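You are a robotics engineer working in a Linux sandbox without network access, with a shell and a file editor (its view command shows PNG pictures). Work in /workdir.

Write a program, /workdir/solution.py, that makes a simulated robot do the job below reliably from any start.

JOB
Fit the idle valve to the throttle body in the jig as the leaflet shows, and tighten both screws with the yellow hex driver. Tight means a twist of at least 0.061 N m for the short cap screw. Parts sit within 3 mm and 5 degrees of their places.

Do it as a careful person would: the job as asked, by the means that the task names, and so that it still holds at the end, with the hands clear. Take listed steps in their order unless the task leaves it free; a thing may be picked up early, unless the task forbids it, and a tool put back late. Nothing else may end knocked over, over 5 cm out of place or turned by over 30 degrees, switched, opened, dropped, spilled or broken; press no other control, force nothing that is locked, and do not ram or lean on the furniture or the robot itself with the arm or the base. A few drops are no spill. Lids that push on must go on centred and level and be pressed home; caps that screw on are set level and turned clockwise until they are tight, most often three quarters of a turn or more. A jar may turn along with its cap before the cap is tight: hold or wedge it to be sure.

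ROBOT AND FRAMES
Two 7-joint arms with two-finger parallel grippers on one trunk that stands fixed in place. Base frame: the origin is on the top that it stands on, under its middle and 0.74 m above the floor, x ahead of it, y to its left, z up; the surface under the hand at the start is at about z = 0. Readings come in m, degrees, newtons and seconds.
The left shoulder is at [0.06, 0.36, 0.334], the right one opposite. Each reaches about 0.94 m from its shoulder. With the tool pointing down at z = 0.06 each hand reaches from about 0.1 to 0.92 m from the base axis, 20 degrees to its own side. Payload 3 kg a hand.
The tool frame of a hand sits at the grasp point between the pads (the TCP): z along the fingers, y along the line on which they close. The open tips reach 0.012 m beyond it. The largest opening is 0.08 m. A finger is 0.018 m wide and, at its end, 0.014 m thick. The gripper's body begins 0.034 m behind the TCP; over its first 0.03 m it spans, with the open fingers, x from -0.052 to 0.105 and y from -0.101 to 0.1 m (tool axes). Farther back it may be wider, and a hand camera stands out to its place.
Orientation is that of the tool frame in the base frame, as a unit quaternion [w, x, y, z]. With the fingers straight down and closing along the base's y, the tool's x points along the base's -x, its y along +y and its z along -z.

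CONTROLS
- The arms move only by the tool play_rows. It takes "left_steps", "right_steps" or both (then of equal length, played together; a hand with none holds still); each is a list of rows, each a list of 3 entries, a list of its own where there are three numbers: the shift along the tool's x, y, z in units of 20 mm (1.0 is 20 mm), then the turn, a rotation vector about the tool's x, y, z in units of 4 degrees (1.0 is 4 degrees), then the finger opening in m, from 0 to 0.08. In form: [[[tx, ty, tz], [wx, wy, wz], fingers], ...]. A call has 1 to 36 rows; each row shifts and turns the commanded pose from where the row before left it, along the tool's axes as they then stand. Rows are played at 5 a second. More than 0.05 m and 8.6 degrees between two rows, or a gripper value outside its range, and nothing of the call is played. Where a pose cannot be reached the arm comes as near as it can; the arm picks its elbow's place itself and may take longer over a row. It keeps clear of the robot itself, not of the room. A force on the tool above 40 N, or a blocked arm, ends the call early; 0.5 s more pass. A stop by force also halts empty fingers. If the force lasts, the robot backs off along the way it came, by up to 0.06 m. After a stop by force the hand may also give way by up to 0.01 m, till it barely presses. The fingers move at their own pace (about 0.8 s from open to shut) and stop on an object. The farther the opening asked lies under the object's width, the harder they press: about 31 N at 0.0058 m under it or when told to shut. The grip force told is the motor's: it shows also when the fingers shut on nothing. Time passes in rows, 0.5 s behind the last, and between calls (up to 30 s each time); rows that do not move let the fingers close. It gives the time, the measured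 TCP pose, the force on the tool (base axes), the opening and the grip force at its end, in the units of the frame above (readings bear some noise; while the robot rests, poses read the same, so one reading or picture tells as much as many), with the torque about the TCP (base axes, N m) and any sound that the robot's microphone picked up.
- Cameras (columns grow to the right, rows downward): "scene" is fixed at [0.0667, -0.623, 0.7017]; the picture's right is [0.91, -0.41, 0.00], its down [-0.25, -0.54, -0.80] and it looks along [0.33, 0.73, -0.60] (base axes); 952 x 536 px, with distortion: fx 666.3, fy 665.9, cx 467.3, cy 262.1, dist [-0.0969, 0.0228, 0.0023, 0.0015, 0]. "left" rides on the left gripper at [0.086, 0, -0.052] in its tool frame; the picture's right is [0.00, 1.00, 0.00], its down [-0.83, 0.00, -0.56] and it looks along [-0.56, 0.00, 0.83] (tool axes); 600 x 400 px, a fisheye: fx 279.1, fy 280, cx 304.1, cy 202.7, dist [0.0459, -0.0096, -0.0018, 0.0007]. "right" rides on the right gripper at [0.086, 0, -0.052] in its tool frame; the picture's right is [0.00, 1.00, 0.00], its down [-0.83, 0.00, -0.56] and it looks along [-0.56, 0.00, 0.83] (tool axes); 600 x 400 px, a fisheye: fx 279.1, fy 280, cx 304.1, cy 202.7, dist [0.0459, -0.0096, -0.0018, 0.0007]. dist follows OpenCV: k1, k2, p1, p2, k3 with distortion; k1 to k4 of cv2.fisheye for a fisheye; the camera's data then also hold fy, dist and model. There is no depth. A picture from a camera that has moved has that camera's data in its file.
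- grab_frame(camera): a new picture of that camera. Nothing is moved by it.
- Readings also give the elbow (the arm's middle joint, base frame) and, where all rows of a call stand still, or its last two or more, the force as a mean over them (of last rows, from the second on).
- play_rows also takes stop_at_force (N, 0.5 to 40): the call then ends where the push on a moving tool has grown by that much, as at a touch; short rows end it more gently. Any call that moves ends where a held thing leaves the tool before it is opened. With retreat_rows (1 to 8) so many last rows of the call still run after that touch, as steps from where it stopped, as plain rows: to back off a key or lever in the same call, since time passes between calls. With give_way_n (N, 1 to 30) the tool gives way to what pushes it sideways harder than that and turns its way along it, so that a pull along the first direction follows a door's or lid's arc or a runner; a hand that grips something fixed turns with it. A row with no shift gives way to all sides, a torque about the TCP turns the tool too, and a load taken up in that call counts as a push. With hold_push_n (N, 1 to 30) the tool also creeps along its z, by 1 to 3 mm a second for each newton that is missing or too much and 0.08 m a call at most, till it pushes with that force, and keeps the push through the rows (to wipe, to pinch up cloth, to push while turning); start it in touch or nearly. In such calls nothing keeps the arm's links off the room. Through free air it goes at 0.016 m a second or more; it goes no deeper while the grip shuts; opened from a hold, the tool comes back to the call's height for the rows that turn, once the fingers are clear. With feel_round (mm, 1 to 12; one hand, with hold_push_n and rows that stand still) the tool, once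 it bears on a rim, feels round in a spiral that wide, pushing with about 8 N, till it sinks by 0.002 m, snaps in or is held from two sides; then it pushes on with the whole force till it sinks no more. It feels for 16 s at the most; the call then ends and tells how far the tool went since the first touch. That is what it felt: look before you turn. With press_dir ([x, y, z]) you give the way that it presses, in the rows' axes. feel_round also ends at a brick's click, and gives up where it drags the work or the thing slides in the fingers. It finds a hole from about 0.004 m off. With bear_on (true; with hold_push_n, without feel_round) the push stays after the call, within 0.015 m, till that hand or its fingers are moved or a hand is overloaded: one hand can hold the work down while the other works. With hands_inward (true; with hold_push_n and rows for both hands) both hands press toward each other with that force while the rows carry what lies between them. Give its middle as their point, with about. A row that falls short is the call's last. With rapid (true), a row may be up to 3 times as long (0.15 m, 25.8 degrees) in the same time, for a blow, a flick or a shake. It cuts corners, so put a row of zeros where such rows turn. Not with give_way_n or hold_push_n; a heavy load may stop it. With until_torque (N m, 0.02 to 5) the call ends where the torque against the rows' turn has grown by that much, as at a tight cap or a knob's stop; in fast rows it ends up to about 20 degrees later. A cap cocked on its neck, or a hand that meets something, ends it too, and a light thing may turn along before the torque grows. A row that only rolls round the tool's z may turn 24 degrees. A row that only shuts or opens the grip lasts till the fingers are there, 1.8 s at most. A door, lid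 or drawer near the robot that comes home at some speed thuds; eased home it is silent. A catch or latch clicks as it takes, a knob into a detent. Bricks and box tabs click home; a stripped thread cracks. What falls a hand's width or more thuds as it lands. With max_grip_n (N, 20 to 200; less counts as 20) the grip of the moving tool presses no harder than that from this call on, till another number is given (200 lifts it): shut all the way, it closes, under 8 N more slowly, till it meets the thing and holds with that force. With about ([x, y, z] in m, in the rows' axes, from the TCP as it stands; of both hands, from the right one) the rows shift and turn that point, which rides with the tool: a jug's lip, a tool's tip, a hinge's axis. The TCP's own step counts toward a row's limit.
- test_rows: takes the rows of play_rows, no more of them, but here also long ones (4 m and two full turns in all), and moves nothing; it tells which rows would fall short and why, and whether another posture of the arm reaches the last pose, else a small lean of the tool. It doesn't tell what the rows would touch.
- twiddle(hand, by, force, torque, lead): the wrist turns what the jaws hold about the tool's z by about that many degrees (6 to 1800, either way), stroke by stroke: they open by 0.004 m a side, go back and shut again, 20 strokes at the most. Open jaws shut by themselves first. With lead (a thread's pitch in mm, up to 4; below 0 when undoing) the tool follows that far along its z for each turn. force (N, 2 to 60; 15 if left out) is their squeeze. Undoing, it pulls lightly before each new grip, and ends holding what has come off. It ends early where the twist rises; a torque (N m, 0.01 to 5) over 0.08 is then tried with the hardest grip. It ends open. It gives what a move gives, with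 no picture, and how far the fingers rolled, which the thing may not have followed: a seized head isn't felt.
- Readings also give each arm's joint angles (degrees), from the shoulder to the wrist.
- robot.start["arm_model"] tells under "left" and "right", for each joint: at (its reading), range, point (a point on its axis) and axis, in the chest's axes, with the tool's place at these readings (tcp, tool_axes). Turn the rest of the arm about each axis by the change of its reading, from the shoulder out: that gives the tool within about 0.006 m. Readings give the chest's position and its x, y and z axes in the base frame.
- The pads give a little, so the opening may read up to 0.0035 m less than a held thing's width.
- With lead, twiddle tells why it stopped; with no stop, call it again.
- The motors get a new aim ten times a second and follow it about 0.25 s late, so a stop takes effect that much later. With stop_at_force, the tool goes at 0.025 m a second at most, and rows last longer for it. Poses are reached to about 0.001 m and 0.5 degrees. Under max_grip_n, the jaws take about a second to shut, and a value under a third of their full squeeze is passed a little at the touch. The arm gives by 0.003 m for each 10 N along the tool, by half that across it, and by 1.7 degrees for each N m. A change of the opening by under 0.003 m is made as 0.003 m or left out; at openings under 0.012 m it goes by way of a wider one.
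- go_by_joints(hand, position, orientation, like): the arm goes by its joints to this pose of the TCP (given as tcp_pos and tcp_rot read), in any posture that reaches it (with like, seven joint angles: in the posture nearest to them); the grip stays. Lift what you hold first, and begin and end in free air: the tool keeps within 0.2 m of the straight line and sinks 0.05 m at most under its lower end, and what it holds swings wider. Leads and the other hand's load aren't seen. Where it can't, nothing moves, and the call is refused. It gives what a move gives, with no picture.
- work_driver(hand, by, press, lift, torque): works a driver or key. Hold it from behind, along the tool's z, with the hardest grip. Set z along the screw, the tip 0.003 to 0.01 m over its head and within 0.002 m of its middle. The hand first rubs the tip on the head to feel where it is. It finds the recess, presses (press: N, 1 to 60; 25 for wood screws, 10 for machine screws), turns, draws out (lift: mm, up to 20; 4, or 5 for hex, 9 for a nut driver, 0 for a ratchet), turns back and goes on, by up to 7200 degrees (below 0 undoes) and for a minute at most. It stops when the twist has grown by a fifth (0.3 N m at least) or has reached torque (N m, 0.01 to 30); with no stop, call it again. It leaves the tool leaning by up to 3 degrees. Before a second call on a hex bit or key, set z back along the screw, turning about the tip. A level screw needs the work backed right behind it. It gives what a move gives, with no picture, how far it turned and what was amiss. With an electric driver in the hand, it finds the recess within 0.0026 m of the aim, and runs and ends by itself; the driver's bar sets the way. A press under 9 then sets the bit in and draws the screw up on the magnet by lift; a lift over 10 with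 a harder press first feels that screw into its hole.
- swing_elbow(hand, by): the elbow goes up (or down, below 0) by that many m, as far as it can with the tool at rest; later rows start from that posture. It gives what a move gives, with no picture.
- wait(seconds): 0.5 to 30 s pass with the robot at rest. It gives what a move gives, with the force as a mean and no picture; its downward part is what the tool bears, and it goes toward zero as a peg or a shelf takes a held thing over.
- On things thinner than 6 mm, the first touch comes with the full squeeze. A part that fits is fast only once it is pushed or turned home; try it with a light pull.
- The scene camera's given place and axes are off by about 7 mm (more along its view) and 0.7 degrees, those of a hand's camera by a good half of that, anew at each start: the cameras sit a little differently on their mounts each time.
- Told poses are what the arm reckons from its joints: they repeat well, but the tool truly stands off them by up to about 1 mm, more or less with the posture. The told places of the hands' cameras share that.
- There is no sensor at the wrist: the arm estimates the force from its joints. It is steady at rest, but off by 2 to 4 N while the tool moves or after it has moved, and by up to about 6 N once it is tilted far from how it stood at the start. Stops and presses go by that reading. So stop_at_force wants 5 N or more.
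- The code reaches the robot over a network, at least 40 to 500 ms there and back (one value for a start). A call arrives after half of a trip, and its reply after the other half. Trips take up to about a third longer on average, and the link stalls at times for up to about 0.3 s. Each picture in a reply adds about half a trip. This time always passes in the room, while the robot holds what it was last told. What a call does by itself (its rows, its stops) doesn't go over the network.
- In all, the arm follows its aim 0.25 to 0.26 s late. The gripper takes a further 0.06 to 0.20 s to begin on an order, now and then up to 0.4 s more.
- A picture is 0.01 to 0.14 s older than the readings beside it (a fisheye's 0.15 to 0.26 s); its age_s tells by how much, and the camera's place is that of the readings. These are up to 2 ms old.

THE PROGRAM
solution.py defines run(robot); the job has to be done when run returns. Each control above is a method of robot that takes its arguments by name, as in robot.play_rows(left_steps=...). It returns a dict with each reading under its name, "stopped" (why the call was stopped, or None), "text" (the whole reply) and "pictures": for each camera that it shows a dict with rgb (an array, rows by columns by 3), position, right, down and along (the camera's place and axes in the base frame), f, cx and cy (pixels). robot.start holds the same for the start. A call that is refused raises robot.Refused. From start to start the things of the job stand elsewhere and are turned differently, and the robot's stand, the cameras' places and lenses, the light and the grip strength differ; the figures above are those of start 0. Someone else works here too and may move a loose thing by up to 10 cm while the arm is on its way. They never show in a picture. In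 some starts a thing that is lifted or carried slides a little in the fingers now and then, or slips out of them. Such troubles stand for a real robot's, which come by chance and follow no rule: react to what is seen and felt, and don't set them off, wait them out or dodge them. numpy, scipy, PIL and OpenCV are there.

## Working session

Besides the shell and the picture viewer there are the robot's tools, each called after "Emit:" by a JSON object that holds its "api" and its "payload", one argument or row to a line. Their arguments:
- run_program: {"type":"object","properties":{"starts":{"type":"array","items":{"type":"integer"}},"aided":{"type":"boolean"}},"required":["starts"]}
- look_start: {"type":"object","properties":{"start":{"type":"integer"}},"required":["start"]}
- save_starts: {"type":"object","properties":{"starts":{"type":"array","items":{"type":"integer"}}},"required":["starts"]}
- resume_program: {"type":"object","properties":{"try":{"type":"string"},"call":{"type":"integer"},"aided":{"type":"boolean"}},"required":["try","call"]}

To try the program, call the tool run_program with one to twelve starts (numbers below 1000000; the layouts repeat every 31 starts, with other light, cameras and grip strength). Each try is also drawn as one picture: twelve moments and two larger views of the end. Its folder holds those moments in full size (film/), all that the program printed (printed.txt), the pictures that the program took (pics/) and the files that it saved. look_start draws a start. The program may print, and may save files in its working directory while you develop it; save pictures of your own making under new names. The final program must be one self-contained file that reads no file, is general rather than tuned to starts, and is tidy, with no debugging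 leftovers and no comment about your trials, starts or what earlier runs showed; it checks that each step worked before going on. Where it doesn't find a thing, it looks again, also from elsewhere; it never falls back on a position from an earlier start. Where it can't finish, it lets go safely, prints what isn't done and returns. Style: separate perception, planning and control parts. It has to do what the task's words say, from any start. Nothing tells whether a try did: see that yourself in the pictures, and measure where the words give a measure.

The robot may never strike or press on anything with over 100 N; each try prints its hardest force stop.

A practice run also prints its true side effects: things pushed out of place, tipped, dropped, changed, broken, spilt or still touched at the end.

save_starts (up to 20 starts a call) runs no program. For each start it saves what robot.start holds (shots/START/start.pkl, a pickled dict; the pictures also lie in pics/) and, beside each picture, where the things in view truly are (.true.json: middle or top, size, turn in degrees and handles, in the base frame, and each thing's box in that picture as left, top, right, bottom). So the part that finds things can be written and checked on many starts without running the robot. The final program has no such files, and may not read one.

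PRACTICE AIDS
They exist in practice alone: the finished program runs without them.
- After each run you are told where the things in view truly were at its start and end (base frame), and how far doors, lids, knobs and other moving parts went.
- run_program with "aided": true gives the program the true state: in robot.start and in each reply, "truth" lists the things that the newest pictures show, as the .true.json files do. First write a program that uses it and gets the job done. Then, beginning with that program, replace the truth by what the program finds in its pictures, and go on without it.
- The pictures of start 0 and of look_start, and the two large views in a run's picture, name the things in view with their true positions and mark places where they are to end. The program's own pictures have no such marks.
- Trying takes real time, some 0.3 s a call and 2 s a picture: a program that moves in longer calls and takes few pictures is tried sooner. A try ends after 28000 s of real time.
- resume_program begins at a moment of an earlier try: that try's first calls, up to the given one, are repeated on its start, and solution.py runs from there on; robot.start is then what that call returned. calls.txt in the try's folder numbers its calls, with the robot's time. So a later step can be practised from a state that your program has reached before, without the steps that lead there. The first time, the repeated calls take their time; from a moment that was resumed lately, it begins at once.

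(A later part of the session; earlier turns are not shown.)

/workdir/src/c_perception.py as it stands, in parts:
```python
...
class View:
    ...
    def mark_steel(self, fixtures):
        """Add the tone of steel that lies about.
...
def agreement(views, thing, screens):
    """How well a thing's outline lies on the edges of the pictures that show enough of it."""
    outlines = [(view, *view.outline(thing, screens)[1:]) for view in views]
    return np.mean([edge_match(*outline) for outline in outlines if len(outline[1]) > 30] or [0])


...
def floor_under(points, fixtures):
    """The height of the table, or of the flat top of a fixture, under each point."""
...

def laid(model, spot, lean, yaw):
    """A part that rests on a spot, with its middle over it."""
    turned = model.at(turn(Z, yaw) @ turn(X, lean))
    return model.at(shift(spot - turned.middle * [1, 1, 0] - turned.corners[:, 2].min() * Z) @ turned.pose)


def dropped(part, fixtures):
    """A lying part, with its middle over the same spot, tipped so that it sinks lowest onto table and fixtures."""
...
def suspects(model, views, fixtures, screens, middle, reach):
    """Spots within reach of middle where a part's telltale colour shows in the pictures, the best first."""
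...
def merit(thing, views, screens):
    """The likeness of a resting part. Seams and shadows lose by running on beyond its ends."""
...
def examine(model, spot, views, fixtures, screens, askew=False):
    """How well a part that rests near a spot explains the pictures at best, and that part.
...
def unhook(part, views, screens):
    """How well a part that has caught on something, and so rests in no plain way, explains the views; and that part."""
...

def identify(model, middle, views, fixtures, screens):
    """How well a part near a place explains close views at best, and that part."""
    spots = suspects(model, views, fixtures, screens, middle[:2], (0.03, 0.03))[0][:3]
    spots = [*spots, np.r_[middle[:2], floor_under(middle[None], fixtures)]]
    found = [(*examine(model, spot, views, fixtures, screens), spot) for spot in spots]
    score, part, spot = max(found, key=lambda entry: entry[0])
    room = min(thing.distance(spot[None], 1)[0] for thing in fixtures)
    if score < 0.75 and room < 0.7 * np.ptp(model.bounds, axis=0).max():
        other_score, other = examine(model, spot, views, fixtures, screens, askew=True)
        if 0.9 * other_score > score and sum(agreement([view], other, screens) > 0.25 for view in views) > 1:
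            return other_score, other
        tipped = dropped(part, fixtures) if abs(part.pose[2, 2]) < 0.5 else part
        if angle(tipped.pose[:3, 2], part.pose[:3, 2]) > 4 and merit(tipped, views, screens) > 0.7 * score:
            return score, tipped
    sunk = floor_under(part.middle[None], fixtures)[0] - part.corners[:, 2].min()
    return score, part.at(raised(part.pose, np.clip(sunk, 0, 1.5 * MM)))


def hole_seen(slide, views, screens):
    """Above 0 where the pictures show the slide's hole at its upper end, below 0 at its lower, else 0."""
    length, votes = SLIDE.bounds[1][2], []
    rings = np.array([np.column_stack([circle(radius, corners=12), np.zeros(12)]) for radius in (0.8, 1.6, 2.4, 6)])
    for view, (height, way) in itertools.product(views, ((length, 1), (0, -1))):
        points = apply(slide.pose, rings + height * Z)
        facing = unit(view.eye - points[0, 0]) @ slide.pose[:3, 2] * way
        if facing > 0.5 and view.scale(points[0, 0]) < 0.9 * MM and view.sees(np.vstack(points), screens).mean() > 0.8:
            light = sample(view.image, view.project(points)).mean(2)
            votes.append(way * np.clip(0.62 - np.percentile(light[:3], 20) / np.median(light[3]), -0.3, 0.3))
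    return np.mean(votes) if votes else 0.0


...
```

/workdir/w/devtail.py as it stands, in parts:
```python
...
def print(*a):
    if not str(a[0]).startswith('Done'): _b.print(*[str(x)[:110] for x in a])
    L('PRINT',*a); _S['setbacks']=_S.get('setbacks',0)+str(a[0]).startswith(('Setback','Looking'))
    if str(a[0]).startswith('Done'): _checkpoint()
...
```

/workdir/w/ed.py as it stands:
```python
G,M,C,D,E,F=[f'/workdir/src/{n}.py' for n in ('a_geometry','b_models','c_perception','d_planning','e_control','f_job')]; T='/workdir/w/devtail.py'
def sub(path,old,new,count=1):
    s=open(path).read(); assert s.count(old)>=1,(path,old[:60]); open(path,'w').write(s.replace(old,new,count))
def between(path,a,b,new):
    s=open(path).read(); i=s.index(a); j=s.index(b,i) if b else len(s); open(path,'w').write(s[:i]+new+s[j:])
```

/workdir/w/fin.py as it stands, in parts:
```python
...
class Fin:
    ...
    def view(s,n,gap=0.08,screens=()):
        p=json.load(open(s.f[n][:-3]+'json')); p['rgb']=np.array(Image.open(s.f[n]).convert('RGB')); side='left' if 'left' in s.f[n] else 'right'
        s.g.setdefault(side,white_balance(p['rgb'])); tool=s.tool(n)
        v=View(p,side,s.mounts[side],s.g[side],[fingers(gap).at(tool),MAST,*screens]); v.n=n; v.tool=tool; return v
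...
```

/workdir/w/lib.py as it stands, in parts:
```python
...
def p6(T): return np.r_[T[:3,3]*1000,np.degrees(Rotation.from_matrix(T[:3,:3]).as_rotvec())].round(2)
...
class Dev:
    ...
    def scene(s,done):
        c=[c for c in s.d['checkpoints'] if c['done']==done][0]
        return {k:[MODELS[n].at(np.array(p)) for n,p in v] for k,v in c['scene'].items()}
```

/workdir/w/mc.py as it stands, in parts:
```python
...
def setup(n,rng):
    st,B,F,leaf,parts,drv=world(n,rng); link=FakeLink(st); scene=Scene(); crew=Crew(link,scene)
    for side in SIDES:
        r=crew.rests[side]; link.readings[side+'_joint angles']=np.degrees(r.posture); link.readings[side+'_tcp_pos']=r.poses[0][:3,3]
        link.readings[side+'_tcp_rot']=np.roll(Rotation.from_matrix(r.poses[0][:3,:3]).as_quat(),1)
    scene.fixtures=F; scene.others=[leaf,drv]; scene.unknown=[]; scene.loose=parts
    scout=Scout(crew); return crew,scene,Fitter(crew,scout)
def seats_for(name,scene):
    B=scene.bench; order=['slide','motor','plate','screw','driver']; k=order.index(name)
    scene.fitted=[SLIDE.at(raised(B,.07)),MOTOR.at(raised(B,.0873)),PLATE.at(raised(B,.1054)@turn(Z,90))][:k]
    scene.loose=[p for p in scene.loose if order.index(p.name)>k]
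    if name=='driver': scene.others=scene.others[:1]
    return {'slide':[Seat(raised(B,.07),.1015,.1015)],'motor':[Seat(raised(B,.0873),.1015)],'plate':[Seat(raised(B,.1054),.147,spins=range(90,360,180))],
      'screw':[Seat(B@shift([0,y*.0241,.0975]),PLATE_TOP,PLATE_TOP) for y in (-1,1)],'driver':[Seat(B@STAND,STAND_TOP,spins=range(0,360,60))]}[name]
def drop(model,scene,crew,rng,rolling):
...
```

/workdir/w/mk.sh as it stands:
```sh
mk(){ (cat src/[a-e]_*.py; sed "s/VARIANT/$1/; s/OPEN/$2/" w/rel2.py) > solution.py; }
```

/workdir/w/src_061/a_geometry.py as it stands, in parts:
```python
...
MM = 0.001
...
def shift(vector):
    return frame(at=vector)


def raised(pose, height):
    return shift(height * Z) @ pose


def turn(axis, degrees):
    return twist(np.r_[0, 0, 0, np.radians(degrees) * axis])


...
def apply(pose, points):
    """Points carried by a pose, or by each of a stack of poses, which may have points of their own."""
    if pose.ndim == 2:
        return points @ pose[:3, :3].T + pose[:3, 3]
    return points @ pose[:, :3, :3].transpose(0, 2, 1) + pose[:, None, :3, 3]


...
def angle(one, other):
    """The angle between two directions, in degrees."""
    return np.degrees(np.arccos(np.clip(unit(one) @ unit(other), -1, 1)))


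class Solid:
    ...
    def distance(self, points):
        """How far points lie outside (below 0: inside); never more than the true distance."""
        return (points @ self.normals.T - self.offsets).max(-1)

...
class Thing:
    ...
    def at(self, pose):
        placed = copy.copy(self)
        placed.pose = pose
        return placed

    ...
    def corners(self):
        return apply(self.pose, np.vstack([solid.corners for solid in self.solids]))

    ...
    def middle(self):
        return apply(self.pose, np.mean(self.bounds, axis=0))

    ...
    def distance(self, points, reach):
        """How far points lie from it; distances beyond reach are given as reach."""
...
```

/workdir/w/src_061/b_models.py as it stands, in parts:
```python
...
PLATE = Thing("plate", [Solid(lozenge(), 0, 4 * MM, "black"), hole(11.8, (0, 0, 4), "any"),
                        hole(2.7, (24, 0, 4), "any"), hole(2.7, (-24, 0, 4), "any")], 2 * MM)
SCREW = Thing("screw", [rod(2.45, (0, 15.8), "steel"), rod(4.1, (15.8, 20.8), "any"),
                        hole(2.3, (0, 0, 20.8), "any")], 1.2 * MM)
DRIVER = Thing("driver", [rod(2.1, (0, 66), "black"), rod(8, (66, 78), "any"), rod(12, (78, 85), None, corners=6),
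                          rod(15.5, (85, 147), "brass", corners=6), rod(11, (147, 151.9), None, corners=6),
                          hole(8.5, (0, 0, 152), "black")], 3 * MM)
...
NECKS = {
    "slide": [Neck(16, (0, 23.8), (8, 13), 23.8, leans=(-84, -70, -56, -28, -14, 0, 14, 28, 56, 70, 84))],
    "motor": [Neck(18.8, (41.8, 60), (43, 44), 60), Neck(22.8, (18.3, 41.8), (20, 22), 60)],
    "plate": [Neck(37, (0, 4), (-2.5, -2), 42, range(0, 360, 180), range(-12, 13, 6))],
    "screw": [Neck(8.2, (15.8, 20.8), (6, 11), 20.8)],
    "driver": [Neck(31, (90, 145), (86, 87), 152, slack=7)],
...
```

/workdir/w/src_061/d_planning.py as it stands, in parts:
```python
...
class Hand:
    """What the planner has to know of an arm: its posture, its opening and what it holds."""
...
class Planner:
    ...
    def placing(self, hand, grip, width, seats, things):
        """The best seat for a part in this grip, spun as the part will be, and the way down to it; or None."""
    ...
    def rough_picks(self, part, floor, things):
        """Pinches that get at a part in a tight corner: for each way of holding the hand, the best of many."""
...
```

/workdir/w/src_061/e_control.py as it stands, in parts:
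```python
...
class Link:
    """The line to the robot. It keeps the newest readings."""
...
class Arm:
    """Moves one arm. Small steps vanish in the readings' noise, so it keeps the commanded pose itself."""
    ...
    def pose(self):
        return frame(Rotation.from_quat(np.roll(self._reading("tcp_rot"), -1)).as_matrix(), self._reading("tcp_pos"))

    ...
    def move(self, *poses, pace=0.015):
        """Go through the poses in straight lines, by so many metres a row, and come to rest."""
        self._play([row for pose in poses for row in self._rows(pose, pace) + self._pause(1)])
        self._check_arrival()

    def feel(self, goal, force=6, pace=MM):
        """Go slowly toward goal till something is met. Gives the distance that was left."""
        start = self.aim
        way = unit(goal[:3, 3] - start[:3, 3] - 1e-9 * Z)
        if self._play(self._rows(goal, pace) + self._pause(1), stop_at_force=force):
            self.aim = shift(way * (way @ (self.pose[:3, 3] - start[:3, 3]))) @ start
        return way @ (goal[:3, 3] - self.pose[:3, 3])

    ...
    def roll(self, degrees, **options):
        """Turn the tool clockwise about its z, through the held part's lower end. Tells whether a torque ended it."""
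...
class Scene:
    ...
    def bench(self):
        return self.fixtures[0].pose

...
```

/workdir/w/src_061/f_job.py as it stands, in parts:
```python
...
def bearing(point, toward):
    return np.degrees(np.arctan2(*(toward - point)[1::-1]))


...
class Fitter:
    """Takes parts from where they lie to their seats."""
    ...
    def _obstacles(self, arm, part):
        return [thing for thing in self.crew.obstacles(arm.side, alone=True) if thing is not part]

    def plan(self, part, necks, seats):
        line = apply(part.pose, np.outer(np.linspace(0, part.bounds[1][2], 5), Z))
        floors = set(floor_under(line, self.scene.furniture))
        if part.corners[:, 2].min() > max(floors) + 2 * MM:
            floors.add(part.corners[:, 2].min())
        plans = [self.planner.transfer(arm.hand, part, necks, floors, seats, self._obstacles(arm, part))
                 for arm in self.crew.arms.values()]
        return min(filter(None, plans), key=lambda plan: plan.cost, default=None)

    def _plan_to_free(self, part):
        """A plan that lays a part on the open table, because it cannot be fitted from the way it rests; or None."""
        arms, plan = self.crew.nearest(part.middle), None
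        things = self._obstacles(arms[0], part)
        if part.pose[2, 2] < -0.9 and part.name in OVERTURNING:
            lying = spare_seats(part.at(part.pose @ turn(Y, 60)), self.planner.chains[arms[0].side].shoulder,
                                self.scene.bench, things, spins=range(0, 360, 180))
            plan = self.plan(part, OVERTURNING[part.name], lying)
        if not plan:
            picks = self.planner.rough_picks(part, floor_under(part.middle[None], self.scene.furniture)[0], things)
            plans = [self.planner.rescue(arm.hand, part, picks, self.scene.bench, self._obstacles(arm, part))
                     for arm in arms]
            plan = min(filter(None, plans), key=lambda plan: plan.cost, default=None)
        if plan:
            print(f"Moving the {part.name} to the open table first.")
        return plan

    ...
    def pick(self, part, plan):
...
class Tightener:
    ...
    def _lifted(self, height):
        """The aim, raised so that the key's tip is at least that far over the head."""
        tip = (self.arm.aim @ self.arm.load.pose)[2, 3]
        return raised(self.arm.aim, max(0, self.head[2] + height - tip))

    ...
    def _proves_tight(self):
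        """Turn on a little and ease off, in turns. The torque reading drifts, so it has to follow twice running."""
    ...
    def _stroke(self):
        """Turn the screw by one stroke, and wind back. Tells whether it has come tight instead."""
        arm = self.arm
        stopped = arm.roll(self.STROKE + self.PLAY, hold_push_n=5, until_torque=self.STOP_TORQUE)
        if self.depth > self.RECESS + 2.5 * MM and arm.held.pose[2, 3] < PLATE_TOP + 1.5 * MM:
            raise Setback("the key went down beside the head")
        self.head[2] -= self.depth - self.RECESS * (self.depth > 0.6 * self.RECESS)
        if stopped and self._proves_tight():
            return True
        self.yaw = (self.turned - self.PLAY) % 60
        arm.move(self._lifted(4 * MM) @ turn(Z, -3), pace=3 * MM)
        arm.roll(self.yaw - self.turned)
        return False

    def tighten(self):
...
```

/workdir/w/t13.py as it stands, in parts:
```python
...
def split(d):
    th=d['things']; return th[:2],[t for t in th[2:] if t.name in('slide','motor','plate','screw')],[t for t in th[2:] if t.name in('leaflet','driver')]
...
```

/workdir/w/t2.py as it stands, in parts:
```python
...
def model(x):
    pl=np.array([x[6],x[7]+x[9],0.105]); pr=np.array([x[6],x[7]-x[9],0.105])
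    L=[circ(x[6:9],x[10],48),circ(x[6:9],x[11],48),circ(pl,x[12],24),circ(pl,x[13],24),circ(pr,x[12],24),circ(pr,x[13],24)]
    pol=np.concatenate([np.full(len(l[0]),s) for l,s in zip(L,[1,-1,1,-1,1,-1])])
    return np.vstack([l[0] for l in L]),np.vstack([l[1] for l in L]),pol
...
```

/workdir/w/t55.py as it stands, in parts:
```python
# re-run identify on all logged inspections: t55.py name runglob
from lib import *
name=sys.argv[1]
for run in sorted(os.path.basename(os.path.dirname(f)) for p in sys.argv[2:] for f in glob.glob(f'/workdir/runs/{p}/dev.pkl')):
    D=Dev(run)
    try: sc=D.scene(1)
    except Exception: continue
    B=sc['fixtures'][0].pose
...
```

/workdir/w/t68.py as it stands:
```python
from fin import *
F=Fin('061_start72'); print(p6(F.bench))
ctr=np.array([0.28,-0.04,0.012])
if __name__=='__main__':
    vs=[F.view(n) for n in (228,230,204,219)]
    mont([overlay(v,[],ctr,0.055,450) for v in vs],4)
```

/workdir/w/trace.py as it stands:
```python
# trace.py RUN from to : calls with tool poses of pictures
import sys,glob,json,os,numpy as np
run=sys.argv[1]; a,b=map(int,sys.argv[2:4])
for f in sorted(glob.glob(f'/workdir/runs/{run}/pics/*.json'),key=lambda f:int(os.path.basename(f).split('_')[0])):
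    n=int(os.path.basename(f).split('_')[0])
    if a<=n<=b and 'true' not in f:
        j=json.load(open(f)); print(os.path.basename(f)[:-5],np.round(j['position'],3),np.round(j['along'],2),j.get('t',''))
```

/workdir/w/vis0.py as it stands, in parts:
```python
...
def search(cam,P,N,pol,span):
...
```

```bash
cd /workdir/w; python3 - <<'EOF'
exec(open('ed.py').read())
between(C,'def identify(model, middle','def hole_seen','''def identify(model, middle, views, fixtures, screens):
    """How well a part near a place explains close views at best, and that part."""
    def borne_out(guess):
        return sum(agreement([view], guess, screens) > 0.25 for view in views) > 1

    spots = suspects(model, views, fixtures, screens, middle[:2], (0.03, 0.03))[0][:3]
    spots = [*spots, np.r_[middle[:2], floor_under(middle[None], fixtures)]]
    found = [(*examine(model, spot, views, fixtures, screens), spot) for spot in spots]
    score, part, spot = max(found, key=lambda entry: entry[0])
    room = min(thing.distance(spot[None], 1)[0] for thing in fixtures)
    if score < 0.75 and room < 0.7 * np.ptp(model.bounds, axis=0).max():
        askew_score, askew = examine(model, spot, views, fixtures, screens, askew=True)
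        caught_score, caught = (0, None) if model is SCREW else unhook(part, views, screens)
        if caught_score > max(0.45, 1.4 * score, 1.25 * askew_score) and borne_out(caught):
            return caught_score, caught
        if 0.9 * askew_score > score and borne_out(askew):
            return askew_score, askew
        tipped = dropped(part, fixtures) if abs(part.pose[2, 2]) < 0.5 else part
        if angle(tipped.pose[:3, 2], part.pose[:3, 2]) > 4 and merit(tipped, views, screens) > 0.7 * score:
            return score, tipped
    sunk = floor_under(part.middle[None], fixtures)[0] - part.corners[:, 2].min()
    return score, part.at(raised(part.pose, np.clip(sunk, 0, 1.5 * MM)))


''')
sub(C,'''def laid(model, spot''','''def floors_of(part, fixtures):
    """The heights that fingers may have to keep above to get at a part, the one under its middle first."""
    lowest = part.corners[part.corners[:, 2].argmin()]
    line = apply(part.pose, np.outer([0.5, 0, 0.25, 0.75, 1], Z) * part.bounds[1][2])
    floors = floor_under(line, fixtures)
    if floors[0] > part.middle[2] or lowest[2] > floors.max() + 2 * MM:
        floors = np.r_[lowest[2], floors]
    return list(dict.fromkeys(floors))


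def laid(model, spot''')
sub(F,'''        line = apply(part.pose, np.outer(np.linspace(0, part.bounds[1][2], 5), Z))
        floors = set(floor_under(line, self.scene.furniture))
        if part.corners[:, 2].min() > max(floors) + 2 * MM:
            floors.add(part.corners[:, 2].min())
''','''        floors = floors_of(part, self.scene.furniture)
''')
sub(F,"self.planner.rough_picks(part, floor_under(part.middle[None], self.scene.furniture)[0], things)","self.planner.rough_picks(part, floors_of(part, self.scene.furniture)[0], things)")
sub(C,'''    lowest = part.corners[part.corners[:, 2].argmin()]
    line = apply(part.pose, np.outer([0.5, 0, 0.25, 0.75, 1], Z) * part.bounds[1][2])
    floors = floor_under(line, fixtures)
    if floors[0] > part.middle[2] or lowest[2] > floors.max() + 2 * MM:
        floors = np.r_[lowest[2], floors]
''','''    line = apply(part.pose, np.outer([0.5, 0, 0.25, 0.75, 1], Z) * part.bounds[1][2])
    floors, lowest = floor_under(line, fixtures), part.corners[:, 2].min()
    if floors[0] > part.middle[2] or lowest > floors.max() + 2 * MM:
        floors = np.r_[lowest, floors]
''')
EOF
cat > t70.py <<'EOF'
from mc import *
from t68 import F as Fi,ctr
rng=np.random.default_rng(0); crew,scene,fit=setup(72%31,rng); seats=seats_for('plate',scene); print(p6(scene.bench))
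vs=[Fi.view(n) for n in (228,230)]
for v in vs: v.mark_steel(Fi.fx+Fi.others)
s,p=identify(PLATE,ctr,vs,Fi.fx+Fi.others[:1],Fi.fx+Fi.others); print(s,p6(p.pose),floors_of(p,scene.furniture))
scene.loose.insert(0,p)
for f in (lambda:fit.plan(p,NECKS['plate'],seats),lambda:fit._plan_to_free(p)):
    plan=f(); print(plan and (plan.cost,plan.pick.side,plan.opening,p6(plan.grip)))
EOF
python3 t70.py; export OMP_NUM_THREADS=1 OPENBLAS_NUM_THREADS=1; (python3 t55.py plate '03[3-9]*' '04*' '05*' > t55p.txt 2>&1 &  (python3 t55.py motor '03[3-9]*' '04*' '05*' > t55m.txt;  python3 t55.py slide '03[3-9]*' '04*' '05*' > t55s.txt; python3 t55.py driver '04*' '05*' > t55d.txt) 2>&1 &) ; sleep 1
```

```text
[ 360.28 -225.18   -0.18   -0.      0.      0.07]
[ 360. -225.    0.    0.    0.    0.]
0.735207335472221 [280.41 -39.96   9.59  -4.34 -17.78   7.49] [np.float64(-0.0004056705975927395), np.float64(0.014)]
None
Moving the plate to the open table first.
(np.float64(4.798564319515531), 'left', np.float64(0.0545256502807632), array([  7.02,   0.02,  12.72, 160.69, -55.36, -30.08]))
```

```bash
cd /workdir; cat runs/061_start82/printed.txt | cut -c1-170; echo; uniq -c runs/061_start81/printed.txt | cut -c1-150
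```

```text
Done: finding the jig.
Setback with the slide: it slipped out of the fingers
Looking for the slide again.
Setback with the slide: it slipped out of the fingers
Looking for the slide again.
Done: fitting the slide.
Done: fitting the motor.
Setback with the plate: it slipped out of the fingers
Looking for the plate again.
Moving the plate to the open table first.
Setback with the plate: it slipped out of the fingers
Looking for the plate again.
Moving the plate to the open table first.
Setback with the plate: it slipped out of the fingers
Looking for the plate again.
Moving the plate to the open table first.
Setback with the plate: the fingers closed to 0.0 mm
Moving the plate to the open table first.
Done: fitting the plate.
Moving the screw to the open table first.
Done: putting in the screws.
A screw is tight: it bears 0.45 N m.
A screw is tight: it bears 0.66 N m.
Setback with the driver: stopped in row 3 (right hand): the force on the tool passed its limit at 44 N (the readings are from after the stop); the commanded pose is now t
Setback in putting it down: it did not go in
Looking for the driver again.
Moving the driver to the open table first.
Setback with the driver: it slipped out of the fingers
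Looking for the driver again.
Setback with the driver: it did not go in
Setback in putting it down: it did not go in
Setback in putting it down: it did not go in
A screw is tight: it bears 0.77 N m.
Setback with the driver: stopped in row 4 (right hand): the force on the tool passed its limit at 41 N (the readings are from after the stop); the commanded pose is now t
Setback in putting it down: stopped (right hand): the force on the tool passed its limit at 49 N (the readings are from after the stop); the commanded pose is now the mea
Looking for the driver again.
Looking for the driver again.
Moving the driver to the open table first.
A screw is tight: it bears 0.72 N m.
Setback with the driver: stopped in row 4 (right hand): the force on the tool passed its limit at 44 N (the readings are from after the stop); the commanded pose is now t
Setback in putting it down: it slipped out of the fingers
Looking for the driver again.
Moving the driver to the open table first.
A screw is tight: it bears 0.67 N m.
Done: tightening the screws.
Done: putting the driver back.
A screw's head is seen on the plate, to within 0.4 mm.
A screw's head is seen on the plate, to within 0.2 mm.
Done: checking the screws.

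      1 Done: finding the jig.
      1 Done: fitting the slide.
      1 Done: fitting the motor.
      1 Done: fitting the plate.
      1 Setback with the screw: it slipped out of the fingers
      1 Moving the screw to the open table first.
      1 Setback with the screw: the fingers closed to 0.0 mm
      1 Moving the screw to the open table first.
      1 Looking for the screw again.
      1 Done: putting in the screws.
      1 A screw is tight: it bears 0.34 N m.
      1 A screw is tight: it bears 0.67 N m.
      1 Done: tightening the screws.
      1 Setback in putting it down: it slipped out of the fingers
      1 Looking for the driver again.
      1 Moving the driver to the open table first.
      1 Setback with the driver: it slipped out of the fingers
      1 Looking for the driver again.
      9 Moving the driver to the open table first.
      1 Setback with the driver: it slipped out of the fingers
      1 Looking for the driver again.
      1 Done: putting the driver back.
      1 A screw's head is seen on the plate, to within 0.5 mm.
      1 A screw's head is seen on the plate, to within 0.3 mm.
      1 Done: checking the screws.
```

```bash
cd /workdir/w; python3 - <<'EOF'
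exec(open('ed.py').read())
between(C,'def floors_of','def laid','''def floors_of(part, fixtures):
    """The heights that fingers may have to keep above to get at a part, the likeliest first."""
    line = apply(part.pose, np.outer([0.5, 0, 0.25, 0.75, 1], Z) * part.bounds[1][2])
    floors, lowest = list(floor_under(line, fixtures)), part.corners[:, 2].min()
    if floors[0] > part.middle[2]:
        floors.insert(0, lowest)
    elif lowest > max(floors) + 2 * MM:
        floors.append(lowest)
    return list(dict.fromkeys(floors))


''')
EOF
cd ..; awk '{print $4}' runs/061_start82/calls.txt | sort | uniq -c; grep -v "s go_by_joints$\|s play_rows$\|s grab_frame$\|s wait$" runs/061_start82/calls.txt | cut -c1-150 | head -30
```

```text
    885 go_by_joints
    359 grab_frame
    841 play_rows
     25 wait
```

```bash
cd /workdir; python3 - <<'EOF'
L=[l.split() for l in open('runs/061_start82/calls.txt')]
code={'go_by_joints':'J','grab_frame':'g','play_rows':'p','wait':'w'}
import itertools
k=0
out=[]
for c,g in itertools.groupby(L,key=lambda l:l[3]):
    g=list(g)
    if c=='play_rows' and len(g)>20: out.append((g[0][0],g[-1][0],g[0][1]))
print(out)
for a,b,t in out[:2]:
    i=int(b); print([(l[0],round(float(l[1])-float(L[int(l[0])-2][1]),1),code[l[3]]) for l in L[i-16:i+3]])
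EOF
grep -h -A3 "proof True" runs/04[357]*/log.txt | grep "move" | sed 's/.*err/err/' | head -40 | cut -c1-80 | paste - - | head; grep -h -B5 "proof True" runs/047_start3[158]*/log.txt | sed 's/held.*F\[/F[/' | cut -c1-100 | head -24
```

```text
[('711', '757', '1479.7'), ('774', '818', '1617.0'), ('850', '874', '1777.3'), ('877', '913', '1815.9'), ('1137', '1160', '2265.5'), ('1163', '1198', '2296.3'), ('1226', '1249', '2382.4'), ('1252', '1287', '2412.6'), ('1315', '1338', '2496.1'), ('1341', '1376', '2526.1'), ('1404', '1427', '2610.6')]
[('742', 3.6, 'p'), ('743', 1.4, 'p'), ('744', 3.2, 'p'), ('745', 2.2, 'p'), ('746', 3.5, 'p'), ('747', 1.4, 'p'), ('748', 3.4, 'p'), ('749', 2.2, 'p'), ('750', 1.8, 'p'), ('751', 0.8, 'p'), ('752', 0.7, 'p'), ('753', 0.8, 'p'), ('754', 0.8, 'p'), ('755', 0.8, 'p'), ('756', 1.0, 'p'), ('757', 1.6, 'p'), ('758', 1.9, 'J'), ('759', 1.7, 'J'), ('760', 1.7, 'J')]
[('803', 3.3, 'p'), ('804', 2.2, 'p'), ('805', 3.6, 'p'), ('806', 1.3, 'p'), ('807', 3.3, 'p'), ('808', 2.2, 'p'), ('809', 4.9, 'p'), ('810', 1.4, 'p'), ('811', 3.5, 'p'), ('812', 2.2, 'p'), ('813', 2.9, 'p'), ('814', 0.7, 'p'), ('815', 0.8, 'p'), ('816', 0.8, 'p'), ('817', 0.8, 'p'), ('818', 1.1, 'p'), ('819', 1.7, 'J'), ('820', 2.5, 'J'), ('821', 1.7, 'J')]
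err[ 0.02 -0.37 -0.  ] F[0.5 0.5 0.6] gap 26.9	err[-0.41 -0.23  0.5 ] F[ 1.9  1.3 -0.1] gap 26.9
err[ 0.14  0.4  -0.  ] F[-1.7  0.2 -1.2] gap 26.8	err[ 0.23 -0.49  0.1 ] F[-1.3  0.8 -1.3] gap 26.8
err[-0.38  0.05  0.3 ] F[ 1.7  2.1 -0.6] gap 26.8	err[-0.42 -0.19 -0.1 ] F[-0.4  1.7 -1.1] gap 26.8
err[0.03 0.1  0.1 ] F[ 0.5 -1.2 -1.7] gap 26.9	err[-0.02 -0.17 -0.  ] F[ 0.4 -0.2 -2. ] gap 26.8
err[-0.04 -0.13  0.3 ] F[ 1.4 -0.6 -1. ] gap 26.6	err[-0.44 -0.42 -0.1 ] F[-0.6 -0.1  0.3] gap 26.6
err[-0.08  0.6  -0.2 ] F[-1.1  1.9  1.6] gap 26.8	err[ 0.47 -0.3  -0.2 ] F[ 0.7 -0.4 -0.4] gap 26.8
err[-0.34 -0.12  0.4 ] F[ 1.6 -0.9  0. ] gap 26.6	err[-0.5  -0.46 -0.1 ] F[ 0.9 -2.1  0. ] gap 26.6
err[ 0.17 -0.88 -0.2 ] F[ 0.5  1.4 -1.1] gap 26.8	err[-0.86 -0.36 -0.  ] F[-0.3  1.3 -0.9] gap 26.8
err[-0.38  0.02  0.3 ] F[-1.   2.4  0. ] gap 26.9	err[-0.91 -0.38  0.6 ] F[-0.5  1.8  1.5] gap 26.9
err[ 0.79  0.47 -0.  ] F[-0.4  0.5 -2.3] gap 26.9	err[-0.05  0.41  0.1 ] F[-0.6  0.9 -1.9] gap 26.9
[c405 t841 r996]   roll -4 False F[ 0.6 -0.2 -0.5] gap 26.9 tw -0.25 J7 -123
[c406 t842 r998]   roll 9 False F[-1.7 -0.2 -0.8] gap 26.9 tw 0.27 J7 -131
[c407 t843 r999]   roll -4 False F[ 0.1  0.9 -0.6] gap 26.9 tw -0.20 J7 -128
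[c408 t844 r1000]   roll 9 False F[-1.5  0.1  0. ] gap 26.9 tw 0.46 J7 -136
[c409 t845 r1002]   roll -4 False F[-0.5 -0.2 -0.1] gap 26.9 tw 0.02 J7 -134
[c409 t845 r1002] proof True head 114.5
--
[c486 t1015 r1176]   roll 244 True F[-0.1  0.1 -0.3] gap 26.9 tw -0.22 J7 -126
[c487 t1016 r1178]   roll 9 False F[ 1.1  1.1 -0.2] gap 26.9 tw 0.17 J7 -135
[c488 t1017 r1179]   roll -4 False F[-0.8  1.9 -0.2] gap 26.9 tw -0.13 J7 -132
[c489 t1018 r1181]   roll 9 False F[-0.9  0.9 -0.3] gap 26.9 tw 0.10 J7 -140
[c490 t1019 r1183]   roll -4 False F[ 0.2  1.5 -0.1] gap 26.9 tw -0.21 J7 -136
[c490 t1019 r1183] proof True head 113.0
--
[c378 t736 r941]   roll 244 True F[-1.1 -0.5 -0.2] gap 26.8 tw 0.34 J7 -104
[c379 t737 r942]   roll 9 False F[-1.7 -1.7  0.2] gap 26.8 tw 0.74 J7 -97
[c380 t738 r943]   roll -4 False F[-0.9 -0.1  0.2] gap 26.8 tw 0.24 J7 -100
[c381 t739 r944]   roll 9 False F[ 0.4 -0.7 -0.2] gap 26.8 tw 0.87 J7 -93
[c382 t740 r945]   roll -4 False F[-0.9  0.3 -0.1] gap 26.8 tw 0.34 J7 -95
[c382 t740 r945] proof True head 113.7
--
[c447 t897 r1129]   roll -4 False F[-1.   0.2 -0.1] gap 26.8 tw 0.26 J7 -105
[c448 t898 r1130]   roll 9 False F[-2.   1.1  0.3] gap 26.8 tw 0.56 J7 -98
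[c449 t899 r1132]   roll -4 False F[-1.   0.   0.3] gap 26.8 tw 0.15 J7 -101
```

```bash
cd /workdir; cat > w/rel2.py <<'EOF'
def run(robot):
    link=Link(robot); arm=Arm(link,"right"); arm.opening=0.0
    arm.load=DRIVER.at(shift(0.125*Z)@turn(X,180))
    def show(tag): print(tag,'tw %.2f'%arm.twisting,link.readings["right_contact_force"],link.readings["right_wrist_torque"],arm.pose[:3,3].round(4),arm.gap,(link.readings['stopped'] or '')[:60])
    show('start')
    for a in VARIANT:
        arm.roll(a); show('roll %d'%a)
    for k in range(4):
        arm.feel(raised(arm.aim,0.002),force=12); show('up')
    show('end')
EOF
. w/mk.sh; mk "()" 0
```

```text
(no output)
```

Emit:
{"api": "resume_program", "payload": {
  "try": "061_start82",
  "call": 817
}}

```text
start 82: the program ran to its end; ended at 1729 s after 4 calls; force stops 0; side effects: idle driver is still touched; picture: runs/080_start82/film.png
truly, at the start (base frame, m): valve slide middle [0.429, 0.261, 0.012], turned -35.0 degrees; stepper motor middle [0.243, -0.114, 0.03], turned -81.0 degrees; retaining plate middle [0.287, 0.121, 0.016], turned -98.0 degrees; short cap screw middle [0.441, -0.107, 0.003], turned -71.0 degrees; short cap screw middle [0.306, -0.179, 0.003], turned 93.0 degrees; small hex driver middle [0.4, -0.335, 0.08], turned -90.0 degrees; idle valve leaflet middle [0.612, -0.197, 0.133], turned -89.0 degrees
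truly, at the end (base frame, m): valve slide middle [0.36, -0.075, 0.082], turned 23.0 degrees; stepper motor middle [0.36, -0.075, 0.117], turned -68.0 degrees; retaining plate middle [0.36, -0.075, 0.107], turned -90.0 degrees; short cap screw middle [0.36, -0.099, 0.104], turned 60.0 degrees; short cap screw middle [0.36, -0.051, 0.104], turned -1.0 degrees; small hex driver middle [0.36, -0.052, 0.195], turned -98.0 degrees; idle valve leaflet middle [0.611, -0.199, 0.133], turned -89.0 degrees
start tw -0.10 [1.4, 1.5, 0.3] [-0.29, 0.18, -0.1] [ 0.3598 -0.0522  0.2353] 0.0268 
up tw -0.10 [1.6, 1.6, -5.5] [-0.29, 0.18, -0.1] [ 0.3597 -0.0523  0.2354] 0.0268 
up tw -0.09 [-0.9, 1.2, 0.0] [-0.34, 0.0, -0.09] [ 0.3599 -0.052   0.24  ] 0.0268 
up tw -0.09 [0.7, 1.9, 0.0] [-0.37, 0.18, -0.09] [ 0.3597 -0.0523  0.2413] 0.0268 
up tw -0.13 [1.1, 1.2, -1.6] [-0.29, 0.23, -0.13] [ 0.3594 -0.0524  0.2434] 0.0268 
end tw -0.13 [1.1, 1.2, -1.6] [-0.29, 0.23, -0.13] [ 0.3594 -0.0524  0.2434] 0.0268
```

```bash
cd /workdir; cp w/final_061.py solution.py; ls runs | tail -3; wc -l w/t55[pmsd].txt; diff <(cat w/src_061/*) <(cat src/*) | grep -c '^[<>]'
```

```text
078_start80
079_start80
080_start82
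    9 w/t55d.txt
   42 w/t55m.txt
   80 w/t55p.txt
   70 w/t55s.txt
  201 total
45
```

```bash
cd /workdir; . w/mk.sh; mk "(-3,)" 0
```

```text
(no output)
```

Emit:
{"api": "resume_program", "payload": {
  "try": "061_start82",
  "call": 817
}}

```text
start 82: the program ran to its end; ended at 1730 s after 5 calls; force stops 0; side effects: idle driver is still touched; picture: runs/081_start82/film.png
truly, at the start (base frame, m): valve slide middle [0.429, 0.261, 0.012], turned -35.0 degrees; stepper motor middle [0.243, -0.114, 0.03], turned -81.0 degrees; retaining plate middle [0.287, 0.121, 0.016], turned -98.0 degrees; short cap screw middle [0.441, -0.107, 0.003], turned -71.0 degrees; short cap screw middle [0.306, -0.179, 0.003], turned 93.0 degrees; small hex driver middle [0.4, -0.335, 0.08], turned -90.0 degrees; idle valve leaflet middle [0.612, -0.197, 0.133], turned -89.0 degrees
truly, at the end (base frame, m): stepper motor middle [0.36, -0.075, 0.117], turned -68.0 degrees; retaining plate middle [0.36, -0.075, 0.107], turned -90.0 degrees; short cap screw middle [0.36, -0.099, 0.104], turned 60.0 degrees; short cap screw middle [0.36, -0.051, 0.104], turned -1.0 degrees; small hex driver middle [0.36, -0.052, 0.195], turned -95.0 degrees; idle valve leaflet middle [0.611, -0.199, 0.133], turned -89.0 degrees
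start tw -0.10 [1.4, 1.5, 0.3] [-0.29, 0.18, -0.1] [ 0.3598 -0.0522  0.2353] 0.0268 
roll -3 tw -0.05 [0.9, 1.9, 0.7] [-0.41, 0.16, -0.05] [ 0.3598 -0.0522  0.2352] 0.0268 
up tw -0.11 [0.7, 1.2, 0.1] [-0.34, 0.16, -0.11] [ 0.3598 -0.0521  0.2375] 0.0268 
up tw -0.10 [1.2, 0.6, -1.7] [-0.3, 0.18, -0.1] [ 0.3597 -0.0523  0.2395] 0.0268 
up tw -0.10 [0.8, 0.4, -2.7] [-0.29, 0.16, -0.1] [ 0.3596 -0.0523  0.2413] 0.0268 
up tw -0.07 [1.6, -0.2, -1.8] [-0.23, 0.22, -0.07] [ 0.3595 -0.0525  0.2431] 0.0268 
end tw -0.07 [1.6, -0.2, -1.8] [-0.23, 0.22, -0.07] [ 0.3595 -0.0525  0.2431] 0.0268
```

```bash
cd /workdir; . w/mk.sh; mk "(-3,-3,-3)" 0
```

```text
(no output)
```

Emit:
{"api": "resume_program", "payload": {
  "try": "061_start82",
  "call": 817
}}

```text
start 82: the program ran to its end; ended at 1731 s after 7 calls; force stops 0; side effects: idle driver is still touched; picture: runs/082_start82/film.png
truly, at the start (base frame, m): valve slide middle [0.429, 0.261, 0.012], turned -35.0 degrees; stepper motor middle [0.243, -0.114, 0.03], turned -81.0 degrees; retaining plate middle [0.287, 0.121, 0.016], turned -98.0 degrees; short cap screw middle [0.441, -0.107, 0.003], turned -71.0 degrees; short cap screw middle [0.306, -0.179, 0.003], turned 93.0 degrees; small hex driver middle [0.4, -0.335, 0.08], turned -90.0 degrees; idle valve leaflet middle [0.612, -0.197, 0.133], turned -89.0 degrees
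truly, at the end (base frame, m): stepper motor middle [0.36, -0.075, 0.117], turned -68.0 degrees; retaining plate middle [0.36, -0.075, 0.107], turned -90.0 degrees; short cap screw middle [0.36, -0.099, 0.104], turned 60.0 degrees; short cap screw middle [0.36, -0.051, 0.104], turned -1.0 degrees; small hex driver middle [0.36, -0.052, 0.195], turned -89.0 degrees; idle valve leaflet middle [0.611, -0.199, 0.133], turned -89.0 degrees
start tw -0.10 [1.4, 1.5, 0.3] [-0.29, 0.18, -0.1] [ 0.3598 -0.0522  0.2353] 0.0268 
roll -3 tw -0.05 [0.9, 1.9, 0.7] [-0.41, 0.16, -0.05] [ 0.3598 -0.0522  0.2352] 0.0268 
roll -3 tw 0.03 [0.1, 0.2, 0.8] [-0.28, 0.09, 0.03] [ 0.3598 -0.0522  0.2352] 0.0268 
roll -3 tw 0.03 [-0.1, 0.5, 0.7] [-0.26, 0.12, 0.03] [ 0.3598 -0.0522  0.2352] 0.0268 
up tw -0.02 [-0.5, 2.3, -2.0] [-0.5, 0.09, -0.02] [ 0.3598 -0.0523  0.2373] 0.0268 
up tw -0.05 [1.3, 0.0, -1.9] [-0.28, 0.33, -0.05] [ 0.3598 -0.0524  0.239 ] 0.0268 
up tw -0.08 [1.7, 0.3, -2.4] [-0.29, 0.33, -0.08] [ 0.3598 -0.0525  0.2412] 0.0268 
up tw -0.08 [1.4, -0.5, -1.9] [-0.19, 0.29, -0.08] [ 0.3596 -0.0526  0.2433] 0.0268 
end tw -0.08 [1.4, -0.5, -1.9] [-0.19, 0.29, -0.08] [ 0.3596 -0.0526  0.2433] 0.0268
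```

```bash
cd /workdir; cp w/final_061.py solution.py; python3 - <<'EOF'
import re,numpy as np
for k in 'pmsd':
    n=0
    for l in open(f'w/t55{k}.txt'):
        n+=1
        m=re.search(r'was (None|\[(.*?)\] tilt\s+(\d+)) now ([\d.]+) \[(.*?)\] tilt\s+(\d+) (OK)?',l)
        if not m: print('??',l[:150]); continue
        ok=bool(m[7]); was=m[1]!='None'
        if ok!=was or ok and (np.linalg.norm(np.array(m[2].split(),float)-np.array(m[5].split(),float))>1.5 or 6<abs(int(m[3])-int(m[6]))<170 and abs(180-int(m[3])-int(m[6]))>6): print(k,l.strip()[:150])
    print(k,n)
EOF
```

```text
p 045_start61 935 was None now 0.80 [ 193.2 -225.9    5.1] tilt   1 OK
p 045_start61 1034 was None now 0.79 [ 193.1 -225.7    5.3] tilt   1 OK
p 80
m 42
s 70
d 9
```

```bash
cd /workdir/w; python3 - <<'EOF'
exec(open('ed.py').read())
sub(F,'''        if stopped and self._proves_tight():
            return True
        self.yaw = (self.turned - self.PLAY) % 60
        arm.move(self._lifted(4 * MM) @ turn(Z, -3), pace=3 * MM)
        arm.roll(self.yaw - self.turned)
        return False
''','''        tight = stopped and self._proves_tight()
        self.yaw = (self.turned - self.PLAY) % 60
        if stopped:
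            arm.roll(-self.PLAY)    # a key that still bears on the flanks jams in the recess
        arm.move(self._lifted(4 * MM) @ turn(Z, -3), pace=3 * MM)
        if not tight:
            arm.roll(self.yaw - self.turned)
        return tight
''')
EOF
cat > t71.py <<'EOF'
# chain of moves to the open table for a lying part: python3 t71.py name layouts...
from mc import *
import builtins
name=sys.argv[1]
for n in map(int,sys.argv[2:]):
    rng=np.random.default_rng(n); crew,scene,fit=setup(n,rng); seats=seats_for(name,scene); t0=time.time()
    p=drop(MODELS[name],scene,crew,rng,0); scene.loose.insert(0,p); out=[]
    for k in range(6):
        if k and fit.plan(p,NECKS[name],seats): out.append('OK'); break
        pr=builtins.print; builtins.print=lambda *a:None; plan=fit._plan_to_free(p,*([seats] if 'goals' in Fitter._plan_to_free.__code__.co_varnames else [])); builtins.print=pr
        if not plan: out.append('NONE'); break
        arm=crew.arms[plan.pick.side]; scene.loose.remove(p)
        pl=crew.planner.placing(Hand(arm.side,plan.pick.posture,plan.opening),plan.grip,plan.opening-.004,plan.seats,fit._obstacles(arm,None))
        if not pl: out.append('NOSEAT'); break
        p=p.at(pl[0].pose); scene.loose.insert(0,p); out.append('%s%s%.0f'%(arm.side[0],(p.middle[:2]*1000).round(),bearing(0*Z,p.pose[:3,2])))
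    print(n,name,(scene.bench[:2,3]*1000).round(),*out,'%.0fs'%(time.time()-t0),flush=True)
EOF
export OMP_NUM_THREADS=1 OPENBLAS_NUM_THREADS=1; (timeout 400 python3 t71.py driver 19 0 1 2 3 4 5 6 & timeout 400 python3 t71.py driver 7 8 9 10 11 12 13 14 & wait)
```

```text
19 driver [360.  25.] l[560. 255.]169 OK 18s
7 driver [310.  75.] r[ 395. -370.]-12 OK 18s
0 driver [310. -75.] r[ 515. -325.]-143 OK 18s
8 driver [360.  25.] r[ 395. -405.]33 OK 18s
9 driver [ 260. -125.] l[455. 105.]-30 OK 15s
1 driver [310. -25.] l[500. 325.]18 OK 18s
2 driver [ 360. -225.] r[ 320. -655.]172 OK 17s
10 driver [ 360. -225.] r[ 245. -640.]151 OK 19s
3 driver [ 310. -175.] l[500.  55.]-127 OK 18s
11 driver [360.  25.] r[ 410. -405.]144 OK 21s
4 driver [ 310. -175.] r[260. 235.]-76 OK 14s
12 driver [ 360. -225.] r[230. 170.]33 OK 12s
13 driver [310. -25.] NONE 7s
5 driver [260. -75.] l[455. 230.]117 OK 12s
6 driver [ 310. -225.] NONE 7s
14 driver [360.  25.] r[ 395. -405.]-159 OK 10s
```

```bash
cd /workdir/w; python3 trace.py 061_start81 0 3000 | awk '{print}' > tr81.txt; wc -l tr81.txt; tail -75 tr81.txt | cut -c1-34 | paste - - - 
```

```text
203 tr81.txt
839_right [ 0.304 -0.159  0.409] [	841_right [0.503 0.026 0.207] [-0.	848_left [0.372 0.168 0.209] [ 0.0
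851_left [0.216 0.025 0.21 ] [ 0.4	853_left [ 0.347 -0.118  0.209] [ 	859_left [0.502 0.313 0.18 ] [ 0.7
861_left [0.596 0.426 0.179] [ 0.1	867_left [0.562 0.354 0.12 ] [ 0.3	886_right [ 0.424 -0.374  0.199] [
889_right [ 0.533 -0.186  0.199] [	897_left [0.546 0.415 0.18 ] [ 0.3	899_left [0.544 0.264 0.2  ] [ 0.4
903_left [0.538 0.348 0.103] [ 0.6	922_right [ 0.425 -0.373  0.199] [	925_right [ 0.533 -0.186  0.199] [
932_left [0.547 0.414 0.18 ] [ 0.3	935_left [0.544 0.265 0.2  ] [ 0.4	939_left [0.55  0.354 0.112] [ 0.4
958_right [ 0.424 -0.374  0.199] [	961_right [ 0.533 -0.187  0.199] [	968_left [0.546 0.416 0.18 ] [ 0.3
970_left [0.543 0.266 0.2  ] [ 0.4	975_left [0.551 0.349 0.123] [ 0.3	994_right [ 0.425 -0.374  0.199] [
997_right [ 0.534 -0.186  0.198] [	1004_left [0.547 0.415 0.179] [ 0.	1006_left [0.544 0.265 0.2  ] [ 0.
1010_left [0.547 0.342 0.119] [ 0.	1030_right [ 0.424 -0.374  0.199] 	1033_right [ 0.534 -0.186  0.199] 
1040_left [0.546 0.415 0.18 ] [ 0.	1042_left [0.544 0.265 0.2  ] [ 0.	1046_left [0.54 0.35 0.11] [ 0.5  
1066_right [ 0.424 -0.373  0.2  ] 	1069_right [ 0.533 -0.186  0.198] 	1076_left [0.546 0.415 0.179] [ 0.
1078_left [0.544 0.265 0.2  ] [ 0.	1082_left [0.546 0.354 0.11 ] [ 0.	1101_right [ 0.425 -0.374  0.199] 
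1104_right [ 0.534 -0.186  0.199] 	1111_left [0.547 0.415 0.179] [ 0.	1113_left [0.544 0.265 0.2  ] [ 0.
1118_left [0.538 0.349 0.106] [ 0.	1137_right [ 0.425 -0.374  0.199] 	1140_right [ 0.533 -0.186  0.199] 
1147_left [0.545 0.415 0.18 ] [ 0.	1149_left [0.543 0.266 0.2  ] [ 0.	1153_left [0.541 0.345 0.106] [ 0.
1165_right [ 0.424 -0.373  0.199] 	1168_right [ 0.533 -0.186  0.199] 	1174_left [0.231 0.263 0.412] [ 0.
1176_left [0.232 0.133 0.412] [ 0.	1179_left [0.232 0.014 0.411] [ 0.	1185_right [ 0.233 -0.406  0.41 ] 
1187_right [ 0.232 -0.286  0.41 ] 	1189_right [ 0.233 -0.166  0.41 ] 	1192_right [0.503 0.026 0.208] [-0
1199_left [0.37  0.168 0.21 ] [ 0.	1202_left [0.216 0.025 0.21 ] [ 0.	1204_left [ 0.347 -0.117  0.21 ] [
1209_left [0.515 0.408 0.179] [ 0.	1211_left [0.646 0.334 0.2  ] [-0.	1215_left [0.68  0.216 0.077] [-0.
1236_right [ 0.392 -0.093  0.195] 	1238_left [0.36  0.074 0.329] [-0.	1239_right [ 0.392 -0.093  0.195] 
1255_right [ 0.378 -0.36   0.118] 	1257_left [ 0.38  -0.224  0.281] [	1258_right [ 0.378 -0.36   0.118] 
1271_right [ 0.424 -0.374  0.199] 	1274_right [ 0.534 -0.186  0.199] 	1276_right [0.46  0.003 0.216] [-0
1278_right [ 0.378 -0.097  0.216] 	1280_right [ 0.41  -0.035  0.216] 	1282_right [0.453 0.084 0.216] [-0
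```

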